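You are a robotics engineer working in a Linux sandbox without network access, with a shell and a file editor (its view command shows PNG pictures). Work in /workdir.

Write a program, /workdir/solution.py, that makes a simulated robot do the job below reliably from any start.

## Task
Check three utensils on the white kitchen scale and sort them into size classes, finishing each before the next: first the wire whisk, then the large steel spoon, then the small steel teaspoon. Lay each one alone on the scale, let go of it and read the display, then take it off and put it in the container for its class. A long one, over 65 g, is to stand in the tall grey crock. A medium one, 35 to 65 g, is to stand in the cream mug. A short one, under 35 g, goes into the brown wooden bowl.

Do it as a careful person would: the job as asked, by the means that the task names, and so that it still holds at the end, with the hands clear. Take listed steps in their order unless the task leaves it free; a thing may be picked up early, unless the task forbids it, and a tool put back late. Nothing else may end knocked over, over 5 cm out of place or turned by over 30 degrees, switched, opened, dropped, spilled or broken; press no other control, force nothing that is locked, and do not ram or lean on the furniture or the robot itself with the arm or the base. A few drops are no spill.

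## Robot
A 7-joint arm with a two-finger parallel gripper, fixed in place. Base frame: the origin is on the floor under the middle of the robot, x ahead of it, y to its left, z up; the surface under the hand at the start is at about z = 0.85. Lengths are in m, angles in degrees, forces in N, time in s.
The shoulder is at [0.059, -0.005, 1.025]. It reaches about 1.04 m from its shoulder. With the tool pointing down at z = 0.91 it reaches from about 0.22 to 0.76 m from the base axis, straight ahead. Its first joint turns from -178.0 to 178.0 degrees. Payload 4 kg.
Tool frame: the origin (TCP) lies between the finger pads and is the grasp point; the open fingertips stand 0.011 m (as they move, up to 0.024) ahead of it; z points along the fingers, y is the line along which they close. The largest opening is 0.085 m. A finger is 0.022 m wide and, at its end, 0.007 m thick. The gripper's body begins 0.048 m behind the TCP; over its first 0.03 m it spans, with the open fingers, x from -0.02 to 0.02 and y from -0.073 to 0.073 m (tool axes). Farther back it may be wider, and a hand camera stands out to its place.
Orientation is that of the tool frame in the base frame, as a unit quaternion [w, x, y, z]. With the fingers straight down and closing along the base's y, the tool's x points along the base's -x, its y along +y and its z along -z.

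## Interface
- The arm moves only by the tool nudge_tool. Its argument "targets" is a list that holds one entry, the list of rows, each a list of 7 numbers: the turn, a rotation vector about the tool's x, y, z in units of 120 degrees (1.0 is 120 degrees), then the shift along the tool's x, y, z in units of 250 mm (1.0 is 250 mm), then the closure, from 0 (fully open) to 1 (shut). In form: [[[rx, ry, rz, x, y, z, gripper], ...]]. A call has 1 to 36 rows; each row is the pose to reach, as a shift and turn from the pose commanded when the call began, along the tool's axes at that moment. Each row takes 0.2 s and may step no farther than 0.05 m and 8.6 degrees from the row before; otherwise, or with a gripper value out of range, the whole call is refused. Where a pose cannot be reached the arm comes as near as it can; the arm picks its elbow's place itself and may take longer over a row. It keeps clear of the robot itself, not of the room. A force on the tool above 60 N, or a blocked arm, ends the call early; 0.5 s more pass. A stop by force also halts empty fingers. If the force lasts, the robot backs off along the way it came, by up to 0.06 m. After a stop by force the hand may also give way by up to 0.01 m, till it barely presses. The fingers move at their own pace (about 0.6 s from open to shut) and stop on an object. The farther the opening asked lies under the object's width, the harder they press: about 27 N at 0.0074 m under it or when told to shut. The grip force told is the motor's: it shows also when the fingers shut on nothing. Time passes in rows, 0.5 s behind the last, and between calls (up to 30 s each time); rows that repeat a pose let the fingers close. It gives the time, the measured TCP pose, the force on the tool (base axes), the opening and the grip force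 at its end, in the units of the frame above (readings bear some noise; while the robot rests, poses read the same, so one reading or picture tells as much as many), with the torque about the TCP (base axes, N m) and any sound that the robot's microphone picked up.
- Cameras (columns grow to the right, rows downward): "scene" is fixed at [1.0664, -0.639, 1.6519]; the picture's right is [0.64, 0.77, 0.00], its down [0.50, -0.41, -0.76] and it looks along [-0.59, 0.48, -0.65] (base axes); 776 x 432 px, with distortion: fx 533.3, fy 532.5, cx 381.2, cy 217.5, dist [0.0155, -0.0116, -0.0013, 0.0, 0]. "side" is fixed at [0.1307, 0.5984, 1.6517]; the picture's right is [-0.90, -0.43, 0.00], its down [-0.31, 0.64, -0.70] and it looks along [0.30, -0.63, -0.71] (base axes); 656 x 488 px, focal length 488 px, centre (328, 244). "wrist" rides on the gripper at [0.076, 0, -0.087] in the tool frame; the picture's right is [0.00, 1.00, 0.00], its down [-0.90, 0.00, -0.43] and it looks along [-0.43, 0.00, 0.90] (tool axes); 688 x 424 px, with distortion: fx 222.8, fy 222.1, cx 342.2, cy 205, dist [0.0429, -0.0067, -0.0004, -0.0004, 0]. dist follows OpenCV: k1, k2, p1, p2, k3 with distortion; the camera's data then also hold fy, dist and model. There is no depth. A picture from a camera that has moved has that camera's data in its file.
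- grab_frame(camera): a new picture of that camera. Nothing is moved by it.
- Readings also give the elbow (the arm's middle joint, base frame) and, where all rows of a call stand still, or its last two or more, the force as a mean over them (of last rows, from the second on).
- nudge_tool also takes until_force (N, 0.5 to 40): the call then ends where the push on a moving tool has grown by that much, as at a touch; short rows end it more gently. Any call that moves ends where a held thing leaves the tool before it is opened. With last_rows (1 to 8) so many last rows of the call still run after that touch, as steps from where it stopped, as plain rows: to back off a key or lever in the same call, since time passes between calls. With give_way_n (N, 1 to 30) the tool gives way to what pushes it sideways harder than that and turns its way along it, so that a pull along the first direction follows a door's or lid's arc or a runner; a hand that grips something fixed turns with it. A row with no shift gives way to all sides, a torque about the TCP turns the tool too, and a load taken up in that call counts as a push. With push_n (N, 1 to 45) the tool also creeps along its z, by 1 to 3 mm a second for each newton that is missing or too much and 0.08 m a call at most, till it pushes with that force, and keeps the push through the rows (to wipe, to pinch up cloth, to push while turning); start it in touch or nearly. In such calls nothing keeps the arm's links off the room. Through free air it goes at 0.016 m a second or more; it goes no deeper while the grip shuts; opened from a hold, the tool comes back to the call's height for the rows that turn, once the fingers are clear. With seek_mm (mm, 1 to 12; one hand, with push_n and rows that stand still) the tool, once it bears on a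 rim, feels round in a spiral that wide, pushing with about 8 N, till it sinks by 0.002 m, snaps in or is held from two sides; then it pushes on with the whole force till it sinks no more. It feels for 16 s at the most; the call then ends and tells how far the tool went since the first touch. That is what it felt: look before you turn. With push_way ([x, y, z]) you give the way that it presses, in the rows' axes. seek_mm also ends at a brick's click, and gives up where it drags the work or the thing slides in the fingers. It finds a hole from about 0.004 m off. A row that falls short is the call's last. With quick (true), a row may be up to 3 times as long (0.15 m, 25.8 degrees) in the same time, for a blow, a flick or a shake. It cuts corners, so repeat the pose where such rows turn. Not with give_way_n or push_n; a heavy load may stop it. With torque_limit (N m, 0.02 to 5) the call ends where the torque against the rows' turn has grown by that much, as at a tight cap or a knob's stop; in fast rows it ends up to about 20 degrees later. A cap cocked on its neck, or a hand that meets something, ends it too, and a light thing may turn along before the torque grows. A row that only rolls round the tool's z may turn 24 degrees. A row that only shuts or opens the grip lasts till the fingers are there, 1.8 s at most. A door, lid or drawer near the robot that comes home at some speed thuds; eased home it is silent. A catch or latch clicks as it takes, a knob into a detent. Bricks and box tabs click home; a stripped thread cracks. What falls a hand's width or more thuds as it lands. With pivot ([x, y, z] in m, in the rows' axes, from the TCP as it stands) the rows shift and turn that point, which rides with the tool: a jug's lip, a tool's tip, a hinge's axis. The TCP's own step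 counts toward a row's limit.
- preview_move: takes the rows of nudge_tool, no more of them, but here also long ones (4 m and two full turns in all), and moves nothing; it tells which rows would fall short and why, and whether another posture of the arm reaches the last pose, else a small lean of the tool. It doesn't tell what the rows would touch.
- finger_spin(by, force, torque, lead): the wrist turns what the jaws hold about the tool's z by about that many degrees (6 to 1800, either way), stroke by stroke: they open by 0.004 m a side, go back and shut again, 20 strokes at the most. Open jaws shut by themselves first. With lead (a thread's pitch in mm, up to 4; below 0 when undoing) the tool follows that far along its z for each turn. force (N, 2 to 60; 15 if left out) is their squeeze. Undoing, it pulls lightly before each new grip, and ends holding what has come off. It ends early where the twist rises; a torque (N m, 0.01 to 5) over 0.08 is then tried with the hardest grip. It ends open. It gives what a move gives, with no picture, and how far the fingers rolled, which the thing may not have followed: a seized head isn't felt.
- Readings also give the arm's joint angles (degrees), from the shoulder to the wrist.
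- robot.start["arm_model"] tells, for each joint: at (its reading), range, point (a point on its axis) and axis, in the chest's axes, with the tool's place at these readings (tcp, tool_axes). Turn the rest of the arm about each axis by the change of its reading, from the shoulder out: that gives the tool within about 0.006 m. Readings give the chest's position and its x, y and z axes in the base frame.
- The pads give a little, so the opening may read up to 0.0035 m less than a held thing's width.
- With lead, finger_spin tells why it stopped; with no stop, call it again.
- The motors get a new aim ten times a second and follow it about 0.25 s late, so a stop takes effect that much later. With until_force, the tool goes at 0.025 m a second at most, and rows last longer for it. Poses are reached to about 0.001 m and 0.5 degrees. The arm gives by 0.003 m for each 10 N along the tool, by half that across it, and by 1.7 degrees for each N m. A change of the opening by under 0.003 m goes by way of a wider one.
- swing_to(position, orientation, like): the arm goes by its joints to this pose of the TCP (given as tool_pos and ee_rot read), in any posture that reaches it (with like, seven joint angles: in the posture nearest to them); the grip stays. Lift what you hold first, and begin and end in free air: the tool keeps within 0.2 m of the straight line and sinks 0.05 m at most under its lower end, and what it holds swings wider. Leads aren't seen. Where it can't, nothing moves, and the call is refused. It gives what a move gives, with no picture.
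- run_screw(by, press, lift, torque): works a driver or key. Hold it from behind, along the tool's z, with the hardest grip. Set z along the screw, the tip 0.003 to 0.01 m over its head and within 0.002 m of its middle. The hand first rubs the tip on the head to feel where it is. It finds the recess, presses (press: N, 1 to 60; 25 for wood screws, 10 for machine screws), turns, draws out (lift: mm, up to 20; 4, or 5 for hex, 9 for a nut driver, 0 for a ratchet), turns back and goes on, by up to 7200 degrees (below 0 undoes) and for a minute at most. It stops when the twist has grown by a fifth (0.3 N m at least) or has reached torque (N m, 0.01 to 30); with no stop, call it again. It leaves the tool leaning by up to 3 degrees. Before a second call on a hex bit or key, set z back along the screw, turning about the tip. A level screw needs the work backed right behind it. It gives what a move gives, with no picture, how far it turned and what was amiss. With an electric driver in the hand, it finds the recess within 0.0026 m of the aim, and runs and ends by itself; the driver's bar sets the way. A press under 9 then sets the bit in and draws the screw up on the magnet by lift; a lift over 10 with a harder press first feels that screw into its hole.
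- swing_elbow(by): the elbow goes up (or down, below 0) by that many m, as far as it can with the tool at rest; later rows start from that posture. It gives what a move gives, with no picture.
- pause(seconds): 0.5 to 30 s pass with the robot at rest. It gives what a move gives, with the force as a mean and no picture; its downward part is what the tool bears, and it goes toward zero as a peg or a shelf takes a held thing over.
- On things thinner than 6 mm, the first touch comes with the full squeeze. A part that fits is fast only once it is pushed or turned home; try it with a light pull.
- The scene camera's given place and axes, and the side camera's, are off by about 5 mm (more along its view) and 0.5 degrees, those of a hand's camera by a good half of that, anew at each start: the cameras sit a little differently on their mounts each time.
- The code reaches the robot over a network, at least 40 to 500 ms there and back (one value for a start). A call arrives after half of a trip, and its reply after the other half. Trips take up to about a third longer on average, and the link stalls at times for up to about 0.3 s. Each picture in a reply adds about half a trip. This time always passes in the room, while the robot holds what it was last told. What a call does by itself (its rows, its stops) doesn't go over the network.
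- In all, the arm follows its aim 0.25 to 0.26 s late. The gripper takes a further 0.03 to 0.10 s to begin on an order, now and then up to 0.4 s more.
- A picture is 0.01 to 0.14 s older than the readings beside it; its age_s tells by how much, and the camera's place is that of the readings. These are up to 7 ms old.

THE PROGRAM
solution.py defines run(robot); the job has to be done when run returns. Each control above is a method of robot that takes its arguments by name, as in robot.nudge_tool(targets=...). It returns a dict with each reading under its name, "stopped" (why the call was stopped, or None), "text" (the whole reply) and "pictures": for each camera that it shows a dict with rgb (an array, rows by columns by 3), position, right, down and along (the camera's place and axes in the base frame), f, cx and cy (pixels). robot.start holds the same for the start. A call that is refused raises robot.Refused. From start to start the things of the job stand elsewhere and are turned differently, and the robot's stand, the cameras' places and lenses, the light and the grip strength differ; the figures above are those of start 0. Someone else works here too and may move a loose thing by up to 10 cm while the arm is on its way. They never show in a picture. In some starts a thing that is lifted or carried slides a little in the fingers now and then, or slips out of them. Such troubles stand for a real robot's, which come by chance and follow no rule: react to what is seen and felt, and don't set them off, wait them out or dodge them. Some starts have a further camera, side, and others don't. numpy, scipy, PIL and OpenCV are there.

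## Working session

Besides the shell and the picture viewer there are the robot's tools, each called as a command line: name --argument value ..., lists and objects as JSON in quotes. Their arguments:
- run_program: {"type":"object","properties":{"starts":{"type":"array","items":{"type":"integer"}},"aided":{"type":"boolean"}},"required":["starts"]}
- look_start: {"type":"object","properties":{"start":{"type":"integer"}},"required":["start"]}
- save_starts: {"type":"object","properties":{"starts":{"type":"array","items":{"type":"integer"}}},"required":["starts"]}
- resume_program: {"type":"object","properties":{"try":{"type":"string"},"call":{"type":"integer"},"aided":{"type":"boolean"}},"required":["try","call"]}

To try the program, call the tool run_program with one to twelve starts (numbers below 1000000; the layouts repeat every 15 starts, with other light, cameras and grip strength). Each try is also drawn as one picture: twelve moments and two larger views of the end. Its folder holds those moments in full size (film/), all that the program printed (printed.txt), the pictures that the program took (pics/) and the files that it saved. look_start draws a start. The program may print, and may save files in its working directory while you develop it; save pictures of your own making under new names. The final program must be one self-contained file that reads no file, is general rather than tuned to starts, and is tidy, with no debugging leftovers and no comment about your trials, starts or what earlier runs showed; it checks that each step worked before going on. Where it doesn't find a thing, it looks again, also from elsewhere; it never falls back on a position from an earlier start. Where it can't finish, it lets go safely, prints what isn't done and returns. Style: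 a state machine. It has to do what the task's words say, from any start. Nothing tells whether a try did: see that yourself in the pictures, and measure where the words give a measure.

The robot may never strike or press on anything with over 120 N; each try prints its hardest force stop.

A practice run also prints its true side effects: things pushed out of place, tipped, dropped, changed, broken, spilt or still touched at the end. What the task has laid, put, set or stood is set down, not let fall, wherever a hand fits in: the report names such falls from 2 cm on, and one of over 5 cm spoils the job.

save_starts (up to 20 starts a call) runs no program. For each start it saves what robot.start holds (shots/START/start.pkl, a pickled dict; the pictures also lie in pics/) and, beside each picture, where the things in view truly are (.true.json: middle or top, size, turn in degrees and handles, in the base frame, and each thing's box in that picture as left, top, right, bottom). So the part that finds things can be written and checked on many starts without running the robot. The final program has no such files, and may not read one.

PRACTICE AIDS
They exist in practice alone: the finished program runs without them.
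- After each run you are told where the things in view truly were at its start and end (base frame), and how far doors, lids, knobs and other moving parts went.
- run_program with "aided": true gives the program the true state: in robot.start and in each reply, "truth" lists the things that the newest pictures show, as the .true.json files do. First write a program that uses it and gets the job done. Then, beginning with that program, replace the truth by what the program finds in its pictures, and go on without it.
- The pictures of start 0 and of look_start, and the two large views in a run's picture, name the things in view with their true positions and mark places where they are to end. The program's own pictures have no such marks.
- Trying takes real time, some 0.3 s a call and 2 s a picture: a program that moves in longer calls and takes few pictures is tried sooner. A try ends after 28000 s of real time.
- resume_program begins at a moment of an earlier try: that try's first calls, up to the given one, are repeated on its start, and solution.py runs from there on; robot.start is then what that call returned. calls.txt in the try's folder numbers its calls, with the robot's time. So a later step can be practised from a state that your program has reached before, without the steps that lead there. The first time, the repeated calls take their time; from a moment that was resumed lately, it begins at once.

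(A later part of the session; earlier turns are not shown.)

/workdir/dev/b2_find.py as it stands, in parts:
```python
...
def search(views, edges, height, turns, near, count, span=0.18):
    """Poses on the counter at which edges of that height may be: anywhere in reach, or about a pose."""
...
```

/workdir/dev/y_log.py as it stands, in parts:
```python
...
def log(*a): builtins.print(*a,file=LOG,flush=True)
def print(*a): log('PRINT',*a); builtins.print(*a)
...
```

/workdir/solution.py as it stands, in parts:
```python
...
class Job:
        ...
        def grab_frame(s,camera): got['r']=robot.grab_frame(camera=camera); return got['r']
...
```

```bash
cd /workdir && cat dev/y_log.py dev/z_resume.py dev/data.py dev/ed.py tmp/su.py tmp/sh2.py tmp/ih.py; ls runs | tail -30
```

```text
import pickle,time,traceback,sys,builtins
LOG=open('log.txt','w')
def log(*a): builtins.print(*a,file=LOG,flush=True)
def print(*a): log('PRINT',*a); builtins.print(*a)
META=[]; LAST={}; JOB=[]
def _caller():
    f=sys._getframe(2); n=[]
    while f and f.f_code.co_name!='run':
        n.append(f.f_code.co_name); f=f.f_back
    return '/'.join(x for x in n[::-1] if x not in('picture','look','wrapped','_picture','go','move','travel','<genexpr>'))
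_pic=Arm.picture
def _picture(self,camera='wrist'):
    robot=self.robot; got={}
    class R:
        def grab_frame(s,camera): got['r']=robot.grab_frame(camera=camera); return got['r']
    self.robot=R()
    try: v=_pic(self,camera)
    finally: self.robot=robot
    r=got['r']; p=dict(r['pictures'][camera]); tr={t['name']:t for t in r.get('truth',[])}; v.truth=tr; job=JOB[0]
    k=len(META); v.index=k; cv2.imwrite(f'v{k:03d}.png',p.pop('rgb')[:,:,::-1]); tag=_caller()
    META.append(dict(p,tag=tag,cam=camera,truth=tr,opening=self.opening,tool=self.pose,utensil=job.utensil.name,held=job.held,t=self.reading['t'],lying=job.lying,scale=job.place.scale,vessels={a.name:b for a,b in job.place.vessels.items()},vessel=job.vessel and job.vessel.name)); pickle.dump(META,open('meta.pkl','wb'))
    log('  pic',k,tag,camera)
    for n,t in tr.items():
        if 'centre' not in t: continue
        c=np.array(t['centre'])
        if n in LAST and np.linalg.norm(c-LAST[n])>0.004: log('   MOVED',n,LAST[n],c,t['yaw'],t['tilt'])
        LAST[n]=c
    return v
Arm.picture=_picture
_follow=Arm.follow
def _f(self,w,step=0.035,until_force=None):
    ok=_follow(self,w,step,until_force); r=self.reading
    log('  mv',_caller(),r['t'],np.round(r['tool_pos'],4),r['ft_force'],r['grip_width'],r['finger_force'],np.round(r['joint angles']).astype(int),'' if ok else 'dz %.4f '%(self.pose-w[-1])[2,3]+(r['stopped'] or 'SHORT '+r['text'][-200:])[:150 if not until_force else 40])
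    return ok
Arm.follow=_f
_swing=Arm.swing
def _s(self,T,j):
    t0=self.reading['t']; j0=self.joints
    try: ok=_swing(self,T,j)
    except self.robot.Refused as e: log('  mv REFUSED',_caller(),T[:3,3].round(3),np.degrees(j).round(),e); raise
    r=self.reading
    log('  mv SW',_caller(),'%.1fs'%(r['t']-t0),'%.0f deg'%np.degrees(abs(j-j0).max()),np.round(r['tool_pos'],3),r['grip_width'],np.round(r['joint angles']).astype(int),'off %.0f'%np.degrees(abs(self.joints-j).max()),'%.1f'%(1000*np.linalg.norm((self.pose-T)[:3,3])),'' if ok else (r['stopped'] or 'SHORT '+r['text'][-200:]))
    return ok
Arm.swing=_s
_grasp=Workplace.grasp
def _g(self,u,lying,to_stand):
    g,c=_grasp(self,u,lying,to_stand)
    if sys._getframe(1).f_code.co_name=='pick':
        D=np.linalg.inv(lying)@g.pose@pose((0,0,FINGERTIP)); log('    > grasp x %.3f dir %s cost %.2f stands %s'%(D[0,3],D[:3,2].round(2),c,g.stands))
    return g,c
Workplace.grasp=_g
def _wrap(name):
    f=getattr(Job,name)
    def wrapped(self):
        log('==',name,self.todo[0].name,'cpu %.1f'%time.process_time()); return f(self)
    setattr(Job,name,wrapped)
for _n in 'survey find_vessels choose check_scale locate pick lay weigh inspect stow confirm recover give_up'.split(): _wrap(_n)
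def run(robot):
    try:
        JOB.append(Job(robot)); JOB[0].run(); log('END',JOB[0].arm.reading['t'])
    except Exception:
        log(traceback.format_exc()); print('CRASH')

_N={'crock':'utensil crock','mug':'mug','bowl':'wooden bowl'}
def _err(views,n,T):
    t=None
    for v in views: t=v.truth.get(n,t)
    if T is None: return 'None'+(' (in view)' if t else '')
    s='%s %.0f'%(T[:3,3].round(3),np.degrees(yaw_of(T)))
    if t is None: return s
    c=np.array(t['centre']); y=rad(t['yaw'])
    if n=='mug': c=c-0.019*heading(y)
    if n=='kitchen scale': y+=np.pi/2
    if n in _N.values() and n!='mug': y=0
    e=np.linalg.inv(pose(c,y))@T
    return s+' ERR %.1f %.1f %.1f tilt %s'%(e[0,3]*1e3,e[1,3]*1e3,np.degrees(yaw_of(e)),t.get('tilt'))
def _logged(name,text):
    f=globals()[name]
    def g(*a,**k):
        r=f(*a,**k); log('    >',name,text(r,*a)); return r
    f2=g; globals()[name]=g
    return g
_logged('find_scale',lambda r,V,*a:_err(V,'kitchen scale',r))
_logged('find_vessel',lambda r,V,v,*a:v.name+' '+_err([V],_N[v.name],r))
_logged('likely_vessels',lambda r,V,v,*a:v.name+' '+' | '.join(_err(V,_N[v.name],T) for T in r))
_logged('likely_utensils',lambda r,V,u,*a:' | '.join(_err(V,u.name,T) for T in r))
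_logged('find_utensil',lambda r,v,u,*a:_err([v],u.name,r)+' '+str({k.name[:3]:[round(float(s),2) for s,_ in f[:2]] for k,f in FITS.items()}))
_logged('still_lying',lambda r,v,u,T:str(r)+' '+_err([v],u.name,T))
_logged('read_display',lambda r,*a:str(r)+' 1 1')
_logged('has_gained',lambda r,b,a:str(r)+' %d'%(a-ndimage.maximum_filter(b,5)>0.4).sum())
FITS={}
_uf=utensil_fits
def utensil_fits(views,u,*a):
    FITS[u]=_uf(views,u,*a); return FITS[u]

_init=Job.__init__
def _i(self,robot):
    if 'arm_model' not in robot.start: robot.start['arm_model']=ARM
    _init(self,robot); self.todo.pop(0); self.filled=[CROCK]; self.zero=0; self.vessel=MUG
Job.__init__=_i
import pickle,glob,cv2,numpy as np,sys
sys.path.insert(0,'/workdir/dev')
from sheet import sheet,lab
def load(*parts):
    ns={'__name__':'sol'}
    import types; m=types.ModuleType('sol'); sys.modules['sol']=m
    exec(compile(''.join(open('/workdir/dev/'+p+'.py').read() for p in parts),'sol','exec'),m.__dict__); return m
def runs(pat):
    out=[]
    for p in pat.split():
        out+=sorted(glob.glob('/workdir/runs/'+p+'*'),key=lambda d:int(d.split('start')[1].split('_')[0]))
    return out
def meta(d):
    M=pickle.load(open(d+'/meta.pkl','rb'))
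    for i,m in enumerate(M): m['file']=f'{d}/v{i:03d}.png'; m['i']=i
    return M
MOUNT={}
def view(S,m,cal=True):
    p=dict(m,rgb=cv2.imread(m['file'])[:,:,::-1]); v=S.View(p,m['opening'] if m['cam']=='wrist' else None)
    if cal and m['cam']=='wrist':
        d=m['file'].rsplit('/',1)[0]
        if d not in MOUNT:
            M=[x for x in meta(d) if x['cam']=='wrist'][:6]; MOUNT[d]=S.mount_error([view(S,x,False) for x in M],M[0]['tool'])
        v.position=v.position+m['tool'][:3,:3]@MOUNT[d]
    if m.get('held') is not None and m['cam']=='wrist' and hasattr(S,'utensil_spheres'):
        u=[u for u in S.UTENSILS if u.name==m['utensil']][0]; v.hide(S.utensil_spheres(u,m['tool']@m['held']))
    v.hide(np.array([(0.06,0,z,0.06) for z in np.arange(0.76,1.15,0.03)]+[(-0.05,0.165,z,0.04) for z in np.arange(0.76,1.3,0.03)]))
    return v
def true_pose(S,m,n):
    t=m['truth'].get(n)
    if t is None: return None
    c=np.array(t['centre']); y=np.radians(t['yaw'])
    if n=='mug': c=c-0.019*S.heading(y)
    if n=='kitchen scale': y+=np.pi/2
    return S.pose(np.r_[c[:2],0.868 if c[2]>0.8735 and n in('teaspoon','tablespoon') or c[2]>0.878 and n=='whisk' else 0.85],y)
def u8(l): return np.clip(np.exp(l)-8,0,255).astype(np.uint8)
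def edit(path,*pairs):
    path='/workdir/dev/'+path; s=open(path).read()
    for a,b in pairs:
        assert s.count(a)==1,(path,a,s.count(a))
        s=s.replace(a,b)
    open(path,'w').write(s)
def between(path,a,b,new):
    path='/workdir/dev/'+path; s=open(path).read(); i=s.index(a); j=s.index(b,i)
    open(path,'w').write(s[:i]+new+s[j:])
import sys,re; sys.path.insert(0,'dev')
from data import runs
import numpy as np
np.set_printoptions(precision=1,suppress=True,linewidth=200)
ALL={}
for d in runs(sys.argv[1]):
    L=open(d+'/log.txt').read().split('\n'); out=[]; u='whisk'; pic=None
    for i,l in enumerate(L):
        if l.startswith('=='): u=l.split()[2]; st=l.split()[1]
        if l.startswith('  pic'): pic=l.split()[1]; cam=l.split()[-1]
        if l.startswith('PRINT') and not re.search(r' g, for|: in the',l):
            p=[x for x in L[:i] if x.startswith('  mv') or x.startswith('    >')][-1]
            out.append(f'[{pic}] {l[6:]} <- {p.strip()[:int(sys.argv[2]) if len(sys.argv)>2 else 130]}')
        m=re.search(r'ERR (\S+) (\S+) (\S+) tilt (\d+)',l); e=np.array(m.groups(),float) if m else None
        if l.startswith('    > find_utensil'):
            s=eval(l[l.index('{'):])[u[:3]]; s=s[0] if s else 0
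            if 'None' in l: out.append(f'[{pic}] {st} {u} None {s}')
            else:
                ALL.setdefault(u,[]).append(s)
                if e is not None and (abs(e[0])>8 or abs(e[1])>4.5 or abs(e[2])>4): out.append(f'[{pic}] {st} {u} err {e} {s}')
        elif l.startswith('    > find_vessel') or l.startswith('    > find_scale'):
            if 'None' in l: out.append(f'[{pic}] {cam} {l.strip()}')
            elif e is not None and np.hypot(*e[:2])>(20 if cam=='scene' else 7): out.append(f'[{pic}] {cam} {l.split()[1:3]} err {e}')
        elif l.startswith('    > likely'):
            if e is None or np.hypot(*e[:2])>15: out.append(f'[{pic}] likely {u} first is off {e}')
        elif l.startswith('    > read_d'):
            w=l.split(); ALL.setdefault('ocr',[]).append(-float(w[3])/float(w[4]))
            if w[2] not in('0','75','46','24'): out.append(f'[{pic}] {l.strip()}')
        elif l.startswith('    > has_g'):
            ALL.setdefault('gain '+u,[]).append(int(l.split()[-1]))
        elif l.startswith('  mv') and ('SHORT' in l or 'REFUSED' in l or ('stopped' in l and 'feel' not in l)): out.append(f'[{pic}] '+l.strip()[:230])
        elif l.startswith('  mv') and '/feel' in l:
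            m=re.search(r'dz (\S+)',l); k=l.split()[1].split('/')[0]
            if not m: out.append(f'[{pic}] {u} {k} not felt')
            else: ALL.setdefault('dz '+k+' '+u,[]).append(1000*float(m.group(1)))
        elif 'Traceback' in l: out.append('\n'.join(L[i:][-8:]))
    print(d.split('/')[-1],[l for l in L if l.startswith('END')],*out,sep='\n    ' if out else ' ')
print(' | '.join(f'{k} {min(v):.2f} {np.median(v):.2f} {max(v):.2f}' for k,v in sorted(ALL.items())))
import sys; sys.path.insert(0,'dev')
from data import *
ims=[]
for a in sys.argv[1:]:
    d,i=a.split(':'); M=meta('runs/'+d)
    for k in eval('['+i+']'): ims.append(lab(cv2.resize(cv2.imread(M[k]['file'])[:,:,::-1],(600,370),interpolation=cv2.INTER_AREA),f"{d[-2:]} {k} {M[k]['tag']}"))
sheet(ims,'tmp/s.png',3)
import sys; sys.path.insert(0,'dev')
from data import *
S=load('a_head'); np.set_printoptions(precision=1,suppress=True,linewidth=200); A={}
for d in runs(sys.argv[1]):
    for m in meta(d):
        t=m['truth'].get(m['utensil'])
        if m['held'] is None or t is None or 'stow/vessel_from' not in m['tag']: continue
        T=m['tool']@m['held']; u={u.name:u for u in S.UTENSILS}[m['utensil']]
        e=S.apply(np.linalg.inv(T),t['centre'])*1e3; gx=np.linalg.inv(m['held'])[0,3]
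        A.setdefault(u.name,[]).append((d[-12:],round(gx,3),e,t['tilt']-round(np.degrees(np.arccos(T[2,2]))),m['opening']))
for k,v in A.items():
    E=np.array([x[2] for x in v]); med=np.median(E,0); print(k,len(v),med,np.percentile(abs(E-med),90,axis=0))
    for x in v:
        if abs(x[2]-med).max()>7 or abs(x[3])>6: print('   ',x[0],x[1],x[2]-med,x[3],x[4])
018_start63
018_start64
018_start65
018_start66
018_start67
019_start101
019_start1010
019_start1111
019_start1212
019_start202
019_start303
019_start404
019_start505
019_start606
019_start707
019_start808
019_start909
020_start404
021_start10088
021_start11099
021_start12110
021_start2005
021_start3011
021_start4022
021_start404
021_start5033
021_start6044
021_start7055
021_start8066
021_start9077
```

```bash
cd /workdir && export OMP_NUM_THREADS=1 OPENBLAS_NUM_THREADS=1; python3 tmp/su.py "021_start12110" 160 | cut -c1-260; grep -n "pick\|MOVED\|PRINT" runs/021_start10088/log.txt | sed -n '1,200p' | cut -c1-200 | awk 'NR>30' | head -60
```

```text
021_start12110
    ['END 564.3']
    [37] tablespoon: the handle is not in the fingers <- mv pick/rise 283.7 [ 0.4405 -0.2223  0.9532] [-0.2, -0.3, 0.1] 0.0055 2.9 [ -29   23    2   96   -1   61 -104]
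    [52] teaspoon: the handle is not in the fingers <- mv SW stow 2.4s 28 deg [0.592 0.262 1.022] 0.0 [26 20  0 97  1 30 -1] off 1 2.9 the held thing left the tool; the commanded pose is now the measured one
    [53] teaspoon: it is not seen in the bowl <- > has_gained False 0
    [54] locate teaspoon None 0.29
    [55] locate teaspoon None 0.26
    [56] teaspoon: it is not seen in the bowl <- > has_gained False 0
    [66] mv pick/rise 510.9 [0.5758 0.1251 0.8869] [-1.2, 0.8, 0.2] 0.0 15.8 [ 8 40 -1 80 -9 63 20] dz -0.0015 stopped in row 1: the held thing left the tool; the commanded pose is now the measured one
    [66] teaspoon: the handle is not in the fingers <- mv pick/rise 510.9 [0.5758 0.1251 0.8869] [-1.2, 0.8, 0.2] 0.0 15.8 [ 8 40 -1 80 -9 63 20] dz -0.0015 stopped in row 1: the held thing left the tool; the comman
    [67] teaspoon: it is not seen in the bowl <- > has_gained False 0
dz lay tablespoon 7.40 7.40 7.40 | dz lay teaspoon 7.10 7.10 7.10 | dz lay whisk 6.80 6.80 6.80 | dz pick tablespoon 21.30 21.40 21.50 | dz pick teaspoon 21.10 22.20 29.70 | dz pick whisk 20.50 20.80 21.10 | dz stow tablespoon 20.80 20.80 20.80 | dz stow teasp
171:PRINT tablespoon: 46 g, for the mug
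183:== pick tablespoon cpu 40.6
185:  mv SW pick 2.2s 32 deg [ 0.46  -0.231  0.927] 0.0322 [-30  27   1  94  -1  59 -14] off 1 0.7 
186:  pic 37 pick wrist
188:  mv pick 253.2 [ 0.4592 -0.2301  0.9145] [-0.3, -0.9, -0.9] 0.0322 0.1 [-29  28   1  95   0  57 -14] 
189:  mv pick/feel 255.8 [ 0.4597 -0.2306  0.8911] [-0.1, -0.1, 1.0] 0.0322 0.6 [-30  30   1  97  -1  53 -14] dz 0.0211 stopped in row 10: the force on the tool
190:  mv pick/rise 256.6 [ 0.4601 -0.2304  0.8924] [0.0, -0.4, -0.5] 0.0322 0.1 [-30  30   1  97  -1  53 -14] 
191:  mv pick/rise 258.4 [ 0.4606 -0.2304  0.9019] [0.1, 0.6, -0.9] 0.0141 43.2 [-29  29   1  96  -1  55 -14] 
192:  mv pick/rise 259.8 [ 0.4595 -0.2318  0.9523] [0.6, -0.4, 0.3] 0.0141 42.6 [-29  26   1  92  -1  63 -14] 
198:   MOVED tablespoon [ 0.432 -0.204  0.877] [ 0.809 -0.29   1.084] 160.0 71
206:   MOVED tablespoon [ 0.809 -0.29   1.084] [ 0.798 -0.283  0.934] 159.0 53
209:PRINT tablespoon: in the mug
226:== pick teaspoon cpu 47.3
228:  mv SW pick 4.5s 73 deg [0.453 0.071 0.909] 0.0257 [  9  22  -1 107   0  51   9] off 1 0.4 
229:  pic 43 pick wrist
231:  mv pick 310.4 [0.4539 0.0707 0.8958] [0.3, 0.6, -0.2] 0.0257 0.1 [ 10  23  -1 108   1  49   8] 
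232:  mv pick/feel 312.9 [0.4538 0.0719 0.8738] [-0.4, 0.3, 0.9] 0.0257 0.0 [  9  25  -1 110   0  45   8] dz 0.0218 stopped in row 10: the force on the tool
233:  mv pick/rise 313.7 [0.4528 0.0725 0.875 ] [0.6, 0.2, -0.3] 0.0257 0.1 [ 10  25  -1 110   0  45   8] 
234:  mv pick/rise 315.6 [0.4532 0.0717 0.8844] [-0.9, 0.8, -1.4] 0.0082 42.6 [  9  24  -1 109   0  46   8] 
235:  mv pick/rise 317.0 [0.454  0.0716 0.9356] [0.8, 0.3, -0.4] 0.0082 42.5 [  9  19  -1 105   0  56   8] 
247:   MOVED teaspoon [0.426 0.062 0.857] [ 0.432 -0.204  0.875] 135.0 3
257:PRINT teaspoon: 24 g, for the bowl
270:== pick teaspoon cpu 52.9
272:  mv SW pick 2.2s 31 deg [ 0.454 -0.224  0.927] 0.0255 [-29  26   1  96   0  58 -15] off 1 0.5 
273:  pic 50 pick wrist
274:   MOVED teaspoon [ 0.432 -0.204  0.875] [ 0.374 -0.208  0.875] 148.0 18
276:PRINT teaspoon: it is not seen between the fingers
294:PRINT teaspoon: it is not seen in the bowl
328:== pick teaspoon cpu 74.4
330:  mv SW pick 2.3s 34 deg [ 0.399 -0.224  0.927] 0.0257 [-33  21   1 104   0  55   0] off 1 0.8 
331:  pic 63 pick wrist
333:  mv pick 426.5 [ 0.3993 -0.2212  0.9133] [-0.8, 0.2, 0.3] 0.0257 0.1 [-33  22   0 106   0  52   0] 
334:  mv pick/feel 429.1 [ 0.3985 -0.2242  0.8917] [-0.7, 0.1, 0.0] 0.0257 0.1 [-33  24   1 108  -1  49   1] dz 0.0217 stopped in row 10: the force on the tool
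335:  mv pick/rise 429.9 [ 0.3982 -0.2243  0.8928] [0.5, -1.2, 0.0] 0.0257 0.1 [-34  24   1 108  -1  49   1] 
336:PRINT teaspoon: the handle is not in the fingers
344:   MOVED teaspoon [ 0.374 -0.208  0.875] [ 0.251 -0.189  0.996] 156.0 95
349:   MOVED teaspoon [ 0.251 -0.189  0.996] [ 0.236 -0.176  1.106] 156.0 95
355:   MOVED teaspoon [ 0.236 -0.176  1.106] [0.628 0.144 1.048] -151.0 96
358:PRINT teaspoon: it is not seen in the bowl
366:   MOVED teaspoon [0.628 0.144 1.048] [ 0.358 -0.434  1.174] 140.0 93
369:   MOVED teaspoon [ 0.358 -0.434  1.174] [ 0.539 -0.279  1.152] 165.0 95
372:   MOVED teaspoon [ 0.539 -0.279  1.152] [ 0.584 -0.05   1.174] -171.0 93
375:   MOVED teaspoon [ 0.584 -0.05   1.174] [0.582 0.188 1.153] -145.0 95
378:   MOVED teaspoon [0.582 0.188 1.153] [0.435 0.369 1.174] -121.0 92
379:   MOVED strawberry [0.69  0.596 0.891] [0.682 0.649 0.909] -66.0 71
382:   MOVED teaspoon [0.435 0.369 1.174] [0.295 0.501 1.153] -100.0 95
395:   MOVED teaspoon [0.295 0.501 1.153] [ 0.537 -0.199  0.997] -59.0 95
399:   MOVED teaspoon [ 0.537 -0.199  0.997] [0.421 0.022 1.105] 91.0 95
403:   MOVED teaspoon [0.421 0.022 1.105] [ 0.502 -0.174  0.997] 51.0 95
407:   MOVED teaspoon [ 0.502 -0.174  0.997] [ 0.446 -0.143  1.105] 80.0 95
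411:   MOVED teaspoon [ 0.446 -0.143  1.105] [ 0.559 -0.326  0.997] -86.0 95
415:   MOVED teaspoon [ 0.559 -0.326  0.997] [ 0.484 -0.345  1.105] -116.0 95
419:   MOVED teaspoon [ 0.484 -0.345  1.105] [ 0.406 -0.139  0.997] 144.0 95
423:   MOVED teaspoon [ 0.406 -0.139  0.997] [ 0.44  -0.069  1.104] 114.0 95
427:   MOVED teaspoon [ 0.44  -0.069  1.104] [ 0.221 -0.182  0.978] 80.0 95
432:   MOVED teaspoon [ 0.221 -0.182  0.978] [ 0.157 -0.184  1.085] 109.0 95
438:   MOVED teaspoon [ 0.157 -0.184  1.085] [0.628 0.144 1.048] -150.0 96
439:   MOVED strawberry [0.682 0.649 0.909] [0.69  0.596 0.891] 153.0 34
442:PRINT teaspoon: it is not seen in the bowl
450:   MOVED teaspoon [0.628 0.144 1.048] [ 0.252 -0.328  1.252] 138.0 94
```

```bash
cd /workdir && python3 - <<'P'
import glob,re,collections
# openings/forces right after gripping, and at stow, for each utensil
for pat in ['018','021']:
  for d in sorted(glob.glob('runs/'+pat+'*')):
    L=open(d+'/log.txt').read().split('\n'); u=None; row=[]
    for i,l in enumerate(L):
        if l.startswith('=='): u=l.split()[2]
        if l.startswith('  mv pick/rise') and u!='whisk':
            m=re.search(r'\] \[.*?\] (\S+) (\S+) \[',l)
            if m and float(m.group(1))<0.012: row.append(f'{u[:2]}{float(m.group(1))*1000:.1f}/{float(m.group(2)):.0f}')
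    print(d[-10:],' '.join(row))
P
```

```text
18_start56 ta0.2/21 te8.6/26 te8.1/25
18_start57 te8.2/25 te8.3/25
18_start58 te8.2/36 te8.4/36
18_start59 te8.2/28 te8.3/28
18_start60 te8.2/23 te8.5/23 te8.3/23
18_start61 te7.7/33 te8.3/33
18_start62 te2.8/18 te3.0/18
18_start63 te8.6/42 te8.4/42
18_start64 te8.4/30 te8.3/31
18_start65 te8.3/32 te8.3/32
18_start66 te7.6/37 te8.4/36
18_start67 te8.6/35 te8.3/35
start10088 te8.2/43 te8.2/42
start11099 te8.2/23 te8.2/23 te8.2/23 te8.2/23
start12110 ta5.5/3 te8.3/21 te8.3/21 te8.3/21 te8.3/20 te0.0/16 te7.3/21 te7.3/21
_start2005 te8.6/26 te8.6/26 te8.3/26 te8.3/26
_start3011 te8.5/40 te8.5/41 te8.4/41 te8.4/41
_start4022 te8.3/32 te8.3/30 te8.3/31 te8.3/31
1_start404 
_start5033 te8.4/34 te8.4/34 te8.4/33 te8.4/34
_start6044 te8.0/26 te8.0/26 te8.7/26 te8.7/26
_start7055 te8.5/0 te2.6/35 te2.6/35 te2.9/35 te2.9/36
_start8066 te8.3/22 te8.3/22 te8.3/22 te8.3/22
_start9077 te8.6/27 te8.6/28 te8.4/28 te8.4/27
```

```bash
cd /workdir && ls runs/021_start10088 | grep -v '^v[0-9]' ; grep -n " 42[0-9]\.\| 43[0-9]\." runs/021_start10088/calls.txt | head -30; head -5 runs/021_start10088/calls.txt; sed -n 326,345p runs/021_start10088/log.txt | cut -c1-220; grep -n "ta\b\|pick/rise" runs/018_start56/log.txt | cut -c1-220 | head -20
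```

```text
calls.txt
film
film.png
log.txt
meta.pkl
pics
printed.txt
solution.py
213:213 420.0 s grab_frame
214:214 423.2 s nudge_tool
215:215 425.5 s swing_to
216:216 425.6 s grab_frame
217:217 426.5 s nudge_tool
218:218 429.1 s nudge_tool
219:219 429.9 s nudge_tool
220:220 431.0 s nudge_tool
221:221 432.6 s pause
222:222 433.6 s nudge_tool
223:223 434.8 s nudge_tool
224:224 438.3 s nudge_tool
225:225 439.7 s nudge_tool
226:226 439.7 s grab_frame
1 1.1 s nudge_tool
2 8.2 s swing_to
3 8.3 s grab_frame
4 11.4 s swing_to
5 11.5 s grab_frame
  pic 62 locate/look_for_utensil wrist
    > find_utensil [ 0.374 -0.206  0.868] 146 ERR 1.0 -1.2 -1.6 tilt 18 {'whi': [0.0, 0.0], 'tab': [0.39, 0.34], 'tea': [0.61, 0.45]}
== pick teaspoon cpu 74.4
    > grasp x -0.030 dir [ 0. -0. -1.] cost 0.00 stands True
  mv SW pick 2.3s 34 deg [ 0.399 -0.224  0.927] 0.0257 [-33  21   1 104   0  55   0] off 1 0.8 
  pic 63 pick wrist
    > still_lying True [ 0.374 -0.206  0.868] 146 ERR 1.0 -1.2 -1.6 tilt 18
  mv pick 426.5 [ 0.3993 -0.2212  0.9133] [-0.8, 0.2, 0.3] 0.0257 0.1 [-33  22   0 106   0  52   0] 
  mv pick/feel 429.1 [ 0.3985 -0.2242  0.8917] [-0.7, 0.1, 0.0] 0.0257 0.1 [-33  24   1 108  -1  49   1] dz 0.0217 stopped in row 10: the force on the tool
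  mv pick/rise 429.9 [ 0.3982 -0.2243  0.8928] [0.5, -1.2, 0.0] 0.0257 0.1 [-34  24   1 108  -1  49   1] 
PRINT teaspoon: the handle is not in the fingers
== recover teaspoon cpu 74.5
  mv recover/withdraw 434.8 [ 0.399  -0.2234  0.9335] [-1.2, -0.2, -0.3] 0.018 0.0 [-33  20   1 104  -1  56   1] 
== choose teaspoon cpu 74.5
== locate teaspoon cpu 74.5
  mv locate/look_for_utensil/_s/swing 438.3 [ 0.3009 -0.1613  1.0058] [-0.1, 0.1, 0.2] 0.018 0.1 [-27 -14   6 130   2  44  -2] 
  mv SW locate/look_for_utensil 3.5s 34 deg [ 0.301 -0.161  1.006] 0.018 [-27 -14   6 130   2  44  -2] off 7 1.8 
  pic 64 locate/look_for_utensil wrist
   MOVED teaspoon [ 0.374 -0.208  0.875] [ 0.251 -0.189  0.996] 156.0 95
    > find_utensil None (in view) {'whi': [0.12, 0.0], 'tab': [0.39, 0.36], 'tea': [0.43, 0.32]}
66:  mv pick/rise 127.0 [ 0.3726 -0.3319  0.8725] [0.4, 0.2, 0.2] 0.0383 0.0 [-46  31   2  99  -1  50 -81] 
67:  mv pick/rise 129.3 [ 0.372  -0.3322  0.9335] [-0.4, -0.8, -0.9] 0.0205 25.2 [-45  26   2  94  -1  59 -81] 
106:  mv pick/rise 181.2 [ 0.5203 -0.0495  0.8932] [0.6, 0.0, -0.8] 0.0373 0.1 [ 0 35  1 88  9 66 42] 
107:  mv pick/rise 183.6 [ 0.5196 -0.0485  0.9537] [-0.5, 0.1, -0.7] 0.0203 25.9 [ 0 31  1 83  9 75 43] 
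149:  mv pick/rise 250.2 [0.4224 0.2859 0.8745] [-0.2, -0.8, 0.4] 0.0316 0.0 [ 38  31   0  98   1  50 -52] 
150:  mv pick/rise 252.9 [0.4225 0.2861 0.9352] [0.0, 0.3, -1.3] 0.0145 26.0 [ 38  27   0  93   1  60 -52] 
190:  mv pick/rise 295.8 [ 0.5055 -0.1368  0.8924] [0.7, 0.4, 0.6] 0.0316 0.2 [-17  30   1  96   0  54 -27] 
191:  mv pick/rise 298.1 [ 0.5055 -0.1373  0.9519] [0.5, 0.0, -0.5] 0.0002 20.7 [-17  26   1  91   0  63 -26] 
208:  mv pick/rise 314.7 [ 0.5099 -0.1429  0.8923] [-0.5, 0.7, -0.6] 0.0315 0.1 [-17  31   2  94  -1  55 -24] 
209:  mv pick/rise 317.1 [ 0.5092 -0.1419  0.9527] [0.1, -0.7, -0.7] 0.0143 25.2 [-16  27   2  89  -1  64 -24] 
249:  mv pick/rise 371.1 [0.3137 0.0918 0.8766] [0.7, -0.2, 0.3] 0.0254 0.1 [ 26  18  -1 124   9  49  24] 
250:  mv pick/rise 373.7 [0.3131 0.0906 0.936 ] [-0.8, 0.0, -0.2] 0.0086 25.6 [ 25  11  -2 119   7  61  26] 
287:  mv pick/rise 413.7 [ 0.4888 -0.081   0.8928] [-0.5, 0.6, -0.3] 0.0254 0.1 [-12  27  -2 102   1  51  55] 
288:  mv pick/rise 416.2 [ 0.4895 -0.0808  0.9535] [-0.1, 0.3, 0.0] 0.0081 25.2 [-12  23  -2  96   1  61  55] 
```

```bash
cd /workdir && cat > tmp/exp_sq.py <<'P'
import numpy as np
def show(tag,r,robot):
    g=robot.grab_frame(camera='wrist'); t=[x for x in g.get('truth',[]) if x['name']=='teaspoon']
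    print(tag,r['t'],r['tool_pos'],r['grip_width'],r['finger_force'],r['stopped'],t and (t[0]['centre'],t[0]['yaw'],t[0]['tilt']))
def run(robot):
    c=1-OPEN/0.085
    r=robot.nudge_tool(targets=[[[0,0,0,0,0,0,c]]]); show('shut',r,robot)
    r=robot.pause(seconds=1); show('pause',r,robot)
    r=robot.nudge_tool(targets=[[[0,0,0,0,0,-0.04,c],[0,0,0,0,0,-0.08,c]]]); show('lift',r,robot)
    r=robot.nudge_tool(targets=[[[0,0,0,0,0,0.04,c],[0,0,0,0,0,0.075,c]]]); show('down',r,robot)
    c=1-0.026/0.085
    r=robot.nudge_tool(targets=[[[0,0,0,0,0,0,c]]]); show('open',r,robot)
    r=robot.nudge_tool(targets=[[[0,0,0,0,0,-0.1,c],[0,0,0,0,0,-0.2,c]]]); show('up',r,robot)
P
(echo "OPEN=0.0"; cat tmp/exp_sq.py) > solution.py
```

```text
(no output)
```

resume_program --try "021_start10088" --call 219 --aided true

```text
start 10088: the program ran to its end; ended at 420 s after 12 calls; force stops 0; side effects: none; picture: runs/022_start10088/film.png
truly, at the start (base frame, m): whisk middle [0.302, -0.562, 0.873], turned 89.0 degrees; kitchen scale pan top [0.427, -0.2, 0.868], turned -90.0 degrees; utensil crock middle [0.597, -0.017, 0.93], turned -115.0 degrees; tablespoon middle [0.294, -0.003, 0.859], turned 95.0 degrees; mug middle [0.752, -0.267, 0.897], turned 150.0 degrees; teaspoon middle [0.426, 0.062, 0.857], turned -161.0 degrees; wooden bowl middle [0.735, 0.235, 0.882], turned 160.0 degrees; kitchen scale tare button middle [0.323, -0.255, 0.869], slid to -0.0 (shut 0.0, open 0.002); kitchen scale middle [0.409, -0.2, 0.859], turned -90.0 degrees
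truly, at the end (base frame, m): whisk middle [0.623, -0.019, 0.978], turned 177.0 degrees; kitchen scale pan top [0.427, -0.2, 0.868], turned -90.0 degrees; utensil crock middle [0.597, -0.017, 0.93], turned -114.0 degrees; tablespoon middle [0.798, -0.283, 0.934], turned 159.0 degrees; mug middle [0.752, -0.267, 0.897], turned 150.0 degrees; teaspoon middle [0.374, -0.208, 0.875], turned 145.0 degrees; wooden bowl middle [0.735, 0.235, 0.882], turned 160.0 degrees; kitchen scale middle [0.409, -0.2, 0.859], turned -90.0 degrees; kitchen scale tare button middle [0.323, -0.255, 0.869], slid to -0.0 (shut 0.0, open 0.002); trivet middle [0.614, -0.475, 0.859], turned -86.0 degrees
truly, parts that move: kitchen scale tare button slides from 0 (shut) to 2 (open) mm: -0 at the start, -0 to -0 on the way, -0 at the end; left hot plate heat dial turns from 210 (shut) to 0 (open) degrees: 210 at the start, 210 to 210 on the way, 210 at the end; dial turns from 0 (shut) to 355 (open) degrees: 0 at the start, 0 to 0 on the way, 0 at the end; right hot plate heat dial turns from 210 (shut) to 0 (open) degrees: 210 at the start, 210 to 210 on the way, 210 at the end
shut 414.1 [0.3985, -0.2241, 0.893] 0.0081 42.8 None ([0.375, -0.208, 0.875], 145.0, 10)
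pause 415.8 [0.3984, -0.2241, 0.8929] 0.0081 42.7 None ([0.375, -0.208, 0.875], 145.0, 10)
lift 416.9 [0.3977, -0.2249, 0.9127] 0.0081 43.2 None ([0.374, -0.209, 0.895], 145.0, 10)
down 418.0 [0.3979, -0.2238, 0.8936] 0.0081 43.2 None ([0.374, -0.207, 0.876], 145.0, 10)
open 419.1 [0.3979, -0.2239, 0.8938] 0.0255 0.0 None ([0.374, -0.208, 0.875], 145.0, 13)
up 420.3 [0.3992, -0.2245, 0.9444] 0.0255 0.0 None ([0.374, -0.208, 0.875], 145.0, 13)
```

```bash
cd /workdir && for d in 018_start62 021_start7055; do echo $d; grep -n "teaspoon" runs/$d/log.txt | grep -v "== \(choose\|locate\|inspect\|weigh\)" | cut -c1-170; grep -n "still_lying\|> grasp" runs/$d/log.txt | tail -6| cut -c1-170; done; grep -h "still_lying True" runs/01[4-8]*/log.txt runs/021*/log.txt | sed 's/.*tilt //' | sort -n | uniq -c
```

```text
018_start62
207:== check_scale teaspoon cpu 49.5
220:== pick teaspoon cpu 52.3
224:   MOVED teaspoon [0.305 0.251 0.857] [0.252 0.259 0.857] -40.0 18
226:PRINT teaspoon: it is not seen between the fingers
227:== recover teaspoon cpu 52.4
240:== pick teaspoon cpu 56.5
249:== lay teaspoon cpu 56.6
257:   MOVED teaspoon [0.252 0.259 0.857] [0.491 0.183 0.875] -68.0 18
267:PRINT teaspoon: 24 g, for the bowl
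280:== pick teaspoon cpu 61.4
289:== stow teaspoon cpu 61.5
293:   MOVED teaspoon [0.491 0.183 0.875] [0.25  0.567 0.992] -97.0 96
298:== confirm teaspoon cpu 61.8
301:   MOVED teaspoon [0.25  0.567 0.992] [0.249 0.541 0.894] -97.0 32
304:PRINT teaspoon: in the bowl
221:    > grasp x -0.030 dir [-0.  0. -1.] cost 0.12 stands False
225:    > still_lying False [0.306 0.251 0.85 ] -37 ERR 46.4 28.3 2.8 tilt 18
241:    > grasp x -0.030 dir [ 0. -0. -1.] cost 0.10 stands True
244:    > still_lying True [0.252 0.259 0.85 ] -41 ERR 0.4 0.2 -1.3 tilt 18
281:    > grasp x -0.030 dir [ 0. -0. -1.] cost 0.11 stands True
284:    > still_lying True [0.492 0.183 0.868] -69 ERR 0.6 0.4 -0.6 tilt 18
021_start7055
211:== check_scale teaspoon cpu 41.5
225:== pick teaspoon cpu 44.2
234:PRINT teaspoon: the handle is not in the fingers
235:== recover teaspoon cpu 44.4
243:== pick teaspoon cpu 46.2
253:== lay teaspoon cpu 46.3
263:   MOVED teaspoon [0.354 0.164 0.857] [ 0.482 -0.2    0.875] -122.0 18
273:PRINT teaspoon: 24 g, for the bowl
287:== pick teaspoon cpu 51.8
297:== stow teaspoon cpu 51.9
301:   MOVED teaspoon [ 0.482 -0.2    0.875] [0.581 0.256 0.991] -142.0 97
307:== confirm teaspoon cpu 52.3
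310:   MOVED teaspoon [0.581 0.256 0.991] [0.561 0.238 0.895] -142.0 32
314:PRINT teaspoon: in the bowl
226:    > grasp x -0.030 dir [-0.  0. -1.] cost 0.11 stands False
229:    > still_lying True [0.356 0.162 0.85 ] -50 ERR 1.8 0.4 -1.3 tilt 0
244:    > grasp x -0.045 dir [-0.  0. -1.] cost 0.42 stands False
247:    > still_lying True [0.354 0.162 0.85 ] -50 ERR 1.4 -0.8 0.2 tilt 5
288:    > grasp x -0.030 dir [ 0. -0. -1.] cost 0.09 stands True
291:    > still_lying True [ 0.483 -0.199  0.868] -123 ERR -1.5 0.7 -1.2 tilt 18
    220 0
      2 1
      2 3
     10 5
      1 7
      3 13
      9 18
      2 36
      2 38
      2 72
```

```bash
cd /workdir && sed -n 292,296p runs/021_start7055/log.txt | cut -c1-150; t=$(sed -n 294p runs/021_start7055/log.txt | awk '{print $3}'); grep -B1 -A2 " $t s" runs/021_start7055/calls.txt; sed -n 285,288p runs/018_start62/log.txt | cut -c1-150;  t=$(sed -n 287p runs/018_start62/log.txt | awk '{print $3}'); grep -B1 -A2 " $t s" runs/018_start62/calls.txt; (echo "OPEN=0.002"; cat tmp/exp_sq.py) > solution.py
```

```text
  mv pick 401.9 [ 0.5    -0.1753  0.9151] [-0.3, -0.5, 0.7] 0.0255 0.0 [-23  30  -1  92   1  58  78] 
  mv pick/feel 404.6 [ 0.4996 -0.1733  0.8918] [-0.4, -0.2, 1.6] 0.0255 0.0 [-22  31  -1  95   1  54  78] dz 0.0218 stopped in row 10: the force on th
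  mv pick/rise 405.4 [ 0.4994 -0.1735  0.8925] [0.9, -0.7, 0.2] 0.0255 0.0 [-22  31  -1  94   1  54  78] 
  mv pick/rise 407.5 [ 0.5003 -0.1727  0.9022] [0.1, -0.6, 0.5] 0.0029 35.3 [-22  30  -1  94   1  56  78] 
  mv pick/rise 408.9 [ 0.4995 -0.1728  0.953 ] [0.5, -0.4, 0.0] 0.0029 35.5 [-22  27  -1  89   1  64  78] 
198 404.6 s nudge_tool
199 405.4 s nudge_tool
200 406.6 s nudge_tool
201 407.5 s nudge_tool
  mv pick 390.8 [0.4816 0.2105 0.9139] [0.0, 0.2, -0.3] 0.0251 0.1 [26 29  0 93  0 58 86] 
  mv pick/feel 393.5 [0.4798 0.2107 0.8917] [-1.2, 0.5, 1.5] 0.0249 0.0 [26 31  0 95  0 54 85] dz 0.0217 stopped in row 11: the force on the tool
  mv pick/rise 394.4 [0.4795 0.2105 0.8928] [0.3, 0.2, 0.1] 0.0253 0.0 [26 31  0 95  0 54 85] 
  mv pick/rise 396.9 [0.4779 0.2102 0.9524] [-0.3, 0.2, -0.6] 0.003 17.6 [26 26  0 90  0 63 85] 
186 393.5 s nudge_tool
187 394.4 s nudge_tool
188 395.4 s nudge_tool
189 396.9 s nudge_tool
```

resume_program --try "021_start7055" --call 199 --aided true

```text
start 7055: the program ran to its end; ended at 414 s after 12 calls; force stops 0; side effects: none; picture: runs/023_start7055/film.png
truly, at the start (base frame, m): whisk middle [0.298, -0.446, 0.873], turned -116.0 degrees; kitchen scale pan top [0.468, -0.193, 0.868], turned -90.0 degrees; utensil crock middle [0.695, 0.052, 0.93], turned -160.0 degrees; tablespoon middle [0.442, -0.03, 0.859], turned 7.0 degrees; mug middle [0.7, -0.271, 0.897], turned -90.0 degrees; teaspoon middle [0.354, 0.163, 0.857], turned -49.0 degrees; wooden bowl middle [0.528, 0.233, 0.882], turned -180.0 degrees
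truly, at the end (base frame, m): whisk middle [0.709, 0.049, 0.97], turned -178.0 degrees; kitchen scale pan top [0.468, -0.193, 0.868], turned -90.0 degrees; utensil crock middle [0.695, 0.052, 0.93], turned -160.0 degrees; tablespoon middle [0.728, -0.265, 0.934], turned 160.0 degrees; mug middle [0.7, -0.271, 0.897], turned -90.0 degrees; teaspoon middle [0.469, -0.19, 0.875], turned -142.0 degrees; wooden bowl middle [0.528, 0.233, 0.882], turned -180.0 degrees; kitchen scale middle [0.45, -0.193, 0.859], turned -90.0 degrees; kitchen scale tare button middle [0.364, -0.248, 0.869], slid to -0.0 (shut 0.0, open 0.002); trivet middle [0.655, -0.468, 0.859], turned -86.0 degrees
truly, parts that move: kitchen scale tare button slides from 0 (shut) to 2 (open) mm: -0 at the start, -0 to -0 on the way, -0 at the end; dial turns from 0 (shut) to 355 (open) degrees: 0 at the start, 0 to 0 on the way, 0 at the end; left hot plate heat dial turns from 210 (shut) to 0 (open) degrees: 210 at the start, 210 to 210 on the way, 210 at the end
shut 407.3 [0.5001, -0.1734, 0.8921] 0.0027 14.1 None ([0.479, -0.199, 0.878], -133.0, 87)
pause 409.1 [0.5001, -0.1734, 0.8921] 0.0027 14.2 None ([0.479, -0.199, 0.878], -133.0, 87)
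lift 410.2 [0.5003, -0.1723, 0.9133] 0.0027 14.0 None ([0.48, -0.198, 0.899], -133.0, 87)
down 411.4 [0.4991, -0.1732, 0.894] 0.0027 14.7 None ([0.478, -0.199, 0.88], -133.0, 87)
open 412.6 [0.4992, -0.1731, 0.8943] 0.026 0.1 None ([0.469, -0.19, 0.875], -142.0, 18)
up 413.8 [0.4994, -0.1734, 0.9442] 0.026 0.2 None ([0.469, -0.19, 0.875], -142.0, 18)
```

resume_program --try "018_start62" --call 187 --aided true

```text
start 62: the program ran to its end; ended at 400 s after 12 calls; force stops 0; side effects: none; picture: runs/024_start62/film.png
truly, at the start (base frame, m): whisk middle [0.706, 0.014, 0.873], turned 131.0 degrees; kitchen scale pan top [0.481, 0.181, 0.868], turned -45.0 degrees; utensil crock middle [0.478, 0.639, 0.93], turned 179.0 degrees; tablespoon middle [0.247, 0.119, 0.859], turned 140.0 degrees; mug middle [0.701, 0.29, 0.897], turned -45.0 degrees; teaspoon middle [0.305, 0.251, 0.857], turned -37.0 degrees; wooden bowl middle [0.229, 0.513, 0.882], turned -94.0 degrees; kitchen scale middle [0.469, 0.168, 0.859], turned -45.0 degrees
truly, at the end (base frame, m): whisk middle [0.491, 0.648, 0.97], turned -128.0 degrees; kitchen scale pan top [0.481, 0.181, 0.868], turned -45.0 degrees; utensil crock middle [0.478, 0.639, 0.93], turned 179.0 degrees; tablespoon middle [0.715, 0.316, 0.934], turned -155.0 degrees; mug middle [0.701, 0.29, 0.897], turned -45.0 degrees; teaspoon middle [0.302, 0.248, 0.857], turned -39.0 degrees; wooden bowl middle [0.229, 0.513, 0.882], turned -94.0 degrees; kitchen scale middle [0.469, 0.168, 0.859], turned -45.0 degrees; kitchen scale tare button middle [0.447, 0.068, 0.869], slid to -0.0 (shut 0.0, open 0.002); trivet middle [0.808, 0.118, 0.859], turned -41.0 degrees
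truly, parts that move: kitchen scale tare button slides from 0 (shut) to 2 (open) mm: -0 at the start, -0 to -0 on the way, -0 at the end; left hot plate heat dial turns from 210 (shut) to 0 (open) degrees: 210 at the start, 210 to 210 on the way, 210 at the end; right hot plate heat dial turns from 210 (shut) to 0 (open) degrees: 210 at the start, 210 to 210 on the way, 210 at the end; dial turns from 0 (shut) to 355 (open) degrees: 0 at the start, 0 to 0 on the way, 0 at the end
shut 393.4 [0.4792, 0.21, 0.893] 0.0016 0.0 None ([0.302, 0.248, 0.857], -39.0, 18)
pause 395.3 [0.4792, 0.21, 0.893] 0.0016 0.2 None ([0.302, 0.248, 0.857], -39.0, 18)
lift 396.5 [0.4787, 0.2107, 0.9129] 0.0016 0.0 None ([0.302, 0.248, 0.857], -39.0, 18)
down 397.7 [0.4785, 0.21, 0.8942] 0.0016 0.1 None ([0.302, 0.248, 0.857], -39.0, 18)
open 399.0 [0.4788, 0.2097, 0.8939] 0.0256 0.2 None ([0.302, 0.248, 0.857], -39.0, 18)
up 400.2 [0.4788, 0.2103, 0.9455] 0.0256 0.0 None ([0.302, 0.248, 0.857], -39.0, 18)
```

```bash
cd /workdir && grep -n "PRINT\|^==" runs/021_start10088/log.txt | sed -n '45,140p' | cut -c1-90 | awk '{printf "%s | ", $0} NR%3==0{print ""}'; echo; sed -n 278,300p runs/021_start10088/log.txt | cut -c1-170; tail -22 runs/021_start10088/log.txt | cut -c1-170
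```

```text
295:== recover teaspoon cpu 56.8 | 297:== choose teaspoon cpu 56.8 | 298:== survey teaspoon cpu 56.8 | 
317:== find_vessels teaspoon cpu 60.2 | 321:== choose teaspoon cpu 69.4 | 323:== locate teaspoon cpu 72.5 | 
328:== pick teaspoon cpu 74.4 | 336:PRINT teaspoon: the handle is not in the fingers | 337:== recover teaspoon cpu 74.5 | 
339:== choose teaspoon cpu 74.5 | 340:== locate teaspoon cpu 74.5 | 351:== confirm teaspoon cpu 78.4 | 
358:PRINT teaspoon: it is not seen in the bowl | 359:== recover teaspoon cpu 78.7 | 361:== choose teaspoon cpu 78.7 | 
362:== survey teaspoon cpu 78.7 | 384:== find_vessels teaspoon cpu 82.2 | 388:== choose teaspoon cpu 87.3 | 
390:== locate teaspoon cpu 90.4 | 434:== confirm teaspoon cpu 109.2 | 442:PRINT teaspoon: it is not seen in the bowl | 
443:== recover teaspoon cpu 109.6 | 445:== choose teaspoon cpu 109.6 | 446:== survey teaspoon cpu 109.6 | 
473:== find_vessels teaspoon cpu 113.7 | 477:== choose teaspoon cpu 121.3 | 479:== locate teaspoon cpu 124.5 | 
489:== confirm teaspoon cpu 128.6 | 496:PRINT teaspoon: it is not seen in the bowl | 497:== recover teaspoon cpu 129.0 | 
499:== choose teaspoon cpu 129.0 | 500:== survey teaspoon cpu 129.0 | 527:== find_vessels teaspoon cpu 132.1 | 
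531:== choose teaspoon cpu 140.2 | 533:== locate teaspoon cpu 143.8 | 578:== confirm teaspoon cpu 167.8 | 
586:PRINT teaspoon: it is not seen in the bowl | 587:== recover teaspoon cpu 168.1 | 589:== choose teaspoon cpu 168.1 | 
590:== survey teaspoon cpu 168.1 | 612:== find_vessels teaspoon cpu 170.7 | 616:== choose teaspoon cpu 177.6 | 
618:== locate teaspoon cpu 180.8 | 661:== confirm teaspoon cpu 197.8 | 668:PRINT teaspoon: it is not seen in the bowl | 
669:== recover teaspoon cpu 198.1 | 671:== choose teaspoon cpu 198.1 | 672:== survey teaspoon cpu 198.1 | 
699:== find_vessels teaspoon cpu 201.7 | 703:== choose teaspoon cpu 208.6 | 705:== locate teaspoon cpu 212.3 | 
733:== confirm teaspoon cpu 230.7 | 741:PRINT teaspoon: it is not seen in the bowl | 742:== recover teaspoon cpu 231.0 | 
744:== choose teaspoon cpu 231.0 | 745:== survey teaspoon cpu 231.0 | 772:== find_vessels teaspoon cpu 234.8 | 
776:== choose teaspoon cpu 241.4 | 778:== locate teaspoon cpu 244.6 | 816:PRINT teaspoon: a place to look from is out of reach | 
817:== recover teaspoon cpu 265.8 | 819:== choose teaspoon cpu 265.8 | 821:== locate teaspoon cpu 268.7 | 
858:PRINT teaspoon: a place to look from is out of reach | 859:== recover teaspoon cpu 290.4 | 861:== choose teaspoon cpu 290.4 | 
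863:== locate teaspoon cpu 294.3 | 900:PRINT teaspoon: a place to look from is out of reach | 901:== recover teaspoon cpu 315.9 | 
903:== choose teaspoon cpu 315.9 | 905:== locate teaspoon cpu 319.3 | 942:PRINT teaspoon: a place to look from is out of reach | 
943:== recover teaspoon cpu 342.3 | 945:== choose teaspoon cpu 342.3 | 947:== locate teaspoon cpu 346.1 | 
984:PRINT teaspoon: a place to look from is out of reach | 985:== recover teaspoon cpu 367.6 | 987:== choose teaspoon cpu 367.6 | 
989:== locate teaspoon cpu 370.8 | 1026:PRINT teaspoon: a place to look from is out of reach | 1027:== recover teaspoon cpu 391.9 | 
1029:== choose teaspoon cpu 391.9 | 1031:== locate teaspoon cpu 394.9 | 1068:PRINT teaspoon: a place to look from is out of reach | 
1069:== recover teaspoon cpu 418.4 | 1071:== choose teaspoon cpu 418.4 | 1073:== locate teaspoon cpu 422.1 | 
1110:PRINT teaspoon: a place to look from is out of reach | 1111:== give_up teaspoon cpu 446.7 | 1112:PRINT Not done: teaspoon | 

  mv recover/withdraw 357.3 [ 0.4525 -0.223   0.9478] [-0.4, 0.6, 0.1] 0.0255 0.0 [-29  24   1  94   0  61 -15] 
== choose teaspoon cpu 53.0
== locate teaspoon cpu 53.0
  mv SW locate/look_for_utensil 2.1s 29 deg [ 0.372 -0.142  1.007] 0.0255 [-17  -4  -1 122  13  45 -37] off 2 0.5 
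  pic 51 locate/look_for_utensil wrist
    > find_utensil [ 0.374 -0.207  0.868] 148 ERR 0.8 -1.0 -0.2 tilt 18 {'whi': [0.2, 0.19], 'tab': [0.36, 0.34], 'tea': [0.7, 0.43]}
  mv locate/look_for_utensil/_s/swing 365.8 [ 0.2853 -0.15    1.1143] [0.9, 1.1, -0.1] 0.0852 0.1 [-14 -22  12 114   7  68  -8] 
  mv SW locate/look_for_utensil 5.2s 41 deg [ 0.285 -0.15   1.114] 0.0852 [-14 -22  12 114   7  68  -8] off 22 1.4 
  pic 52 locate/look_for_utensil wrist
    > find_utensil None (in view) {'whi': [0.22, 0.2], 'tab': [0.38, 0.37], 'tea': [0.56, 0.42]}
== confirm teaspoon cpu 56.5
  mv SW confirm/look_at_vessel/look_for_vessel 4.0s 29 deg [0.46  0.025 1.088] 0.0852 [ 12  -3   2 107  10  55 -21] off 3 0.3 
  mv SW confirm/look_at_vessel/look_for_vessel 2.1s 27 deg [0.635 0.201 1.061] 0.0852 [18 24 -1 79  0 51  0] off 1 1.0 
  pic 53 confirm/look_at_vessel/look_for_vessel wrist
    > find_vessel bowl [0.734 0.234 0.85 ] 0 ERR -1.0 -0.6 0.0 tilt 0
    > has_gained False 0
PRINT teaspoon: it is not seen in the bowl
== recover teaspoon cpu 56.8
  mv recover/withdraw 373.1 [0.6347 0.2007 1.061 ] [-0.6, -0.5, 0.1] 0.0852 0.1 [18 24 -1 80  0 51  0] 
== choose teaspoon cpu 56.8
== survey teaspoon cpu 56.8
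  mv SW survey 1.9s 20 deg [0.424 0.312 1.119] 0.0852 [39  8 -1 88 -2 64  5] off 0 0.7 
  mv SW survey 2.1s 31 deg [0.213 0.422 1.176] 0.0852 [69  8 -1 76  0 81  0] off 1 0.9 
   MOVED teaspoon [ 0.442 -0.139  1.101] [0.31  0.724 0.949] -94.0 97
    > find_utensil [0.195 0.983 0.85 ] -7 ERR -250.2 -132.4 86.9 tilt 97 {'whi': [0.19, 0.18], 'tab': [0.18, 0.13], 'tea': [0.51, 0.51]}
  mv SW locate/look_for_utensil 10.8s 90 deg [0.282 0.77  0.988] 0.0852 [ 56  52  -8  61 -58  44  89] off 2 0.3 
  pic 215 locate/look_for_utensil wrist
   MOVED teaspoon [0.31  0.724 0.949] [0.334 0.777 0.962] -49.0 99
    > find_utensil None (in view) {'whi': [0.14, 0.14], 'tab': [0.25, 0.13], 'tea': [0.43, 0.39]}
  mv locate/look_for_utensil 1585.7 [0.2819 0.77   1.0682] [-0.2, 0.0, 0.4] 0.0852 0.0 [ 57  48  -4  54 -52  51  78] 
  mv SW locate/look_for_utensil 3.2s 55 deg [0.396 0.24  1.068] 0.0852 [  7   5  -3 109 -40  62 112] off 1 0.5 
  mv SW locate/look_for_utensil 3.5s 63 deg [ 0.509 -0.289  1.068] 0.0852 [-42  41   0  46 -17 104 123] off 1 0.4 
  mv locate/look_for_utensil 1593.7 [ 0.5092 -0.2884  0.9874] [0.2, 0.8, 0.0] 0.0852 0.0 [-42  42  -1  60 -16  91 126] 
  pic 216 locate/look_for_utensil wrist
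   MOVED teaspoon [0.334 0.777 0.962] [ 0.556 -0.321  0.974] -87.0 96
    > find_utensil None (in view) {'whi': [0.2, 0.18], 'tab': [0.4, 0.37], 'tea': [0.44, 0.42]}
  mv SW locate/look_for_utensil 4.1s 25 deg [ 0.457 -0.288  1.097] 0.0852 [-49  26  -2  66 -19  91 101] off 0 0.6 
  pic 217 locate/look_for_utensil wrist
   MOVED teaspoon [ 0.556 -0.321  0.974] [ 0.482 -0.339  1.084] -116.0 96
    > find_utensil None (in view) {'whi': [0.28, 0.26], 'tab': [0.37, 0.36], 'tea': [0.37, 0.37]}
PRINT teaspoon: a place to look from is out of reach
== give_up teaspoon cpu 446.7
PRINT Not done: teaspoon
  mv give_up/withdraw 1602.2 [ 0.4573 -0.2884  1.097 ] [0.0, -0.4, -0.3] 0.0852 0.1 [-49  26  -2  66 -19  91 102] 
END 1602.2
```

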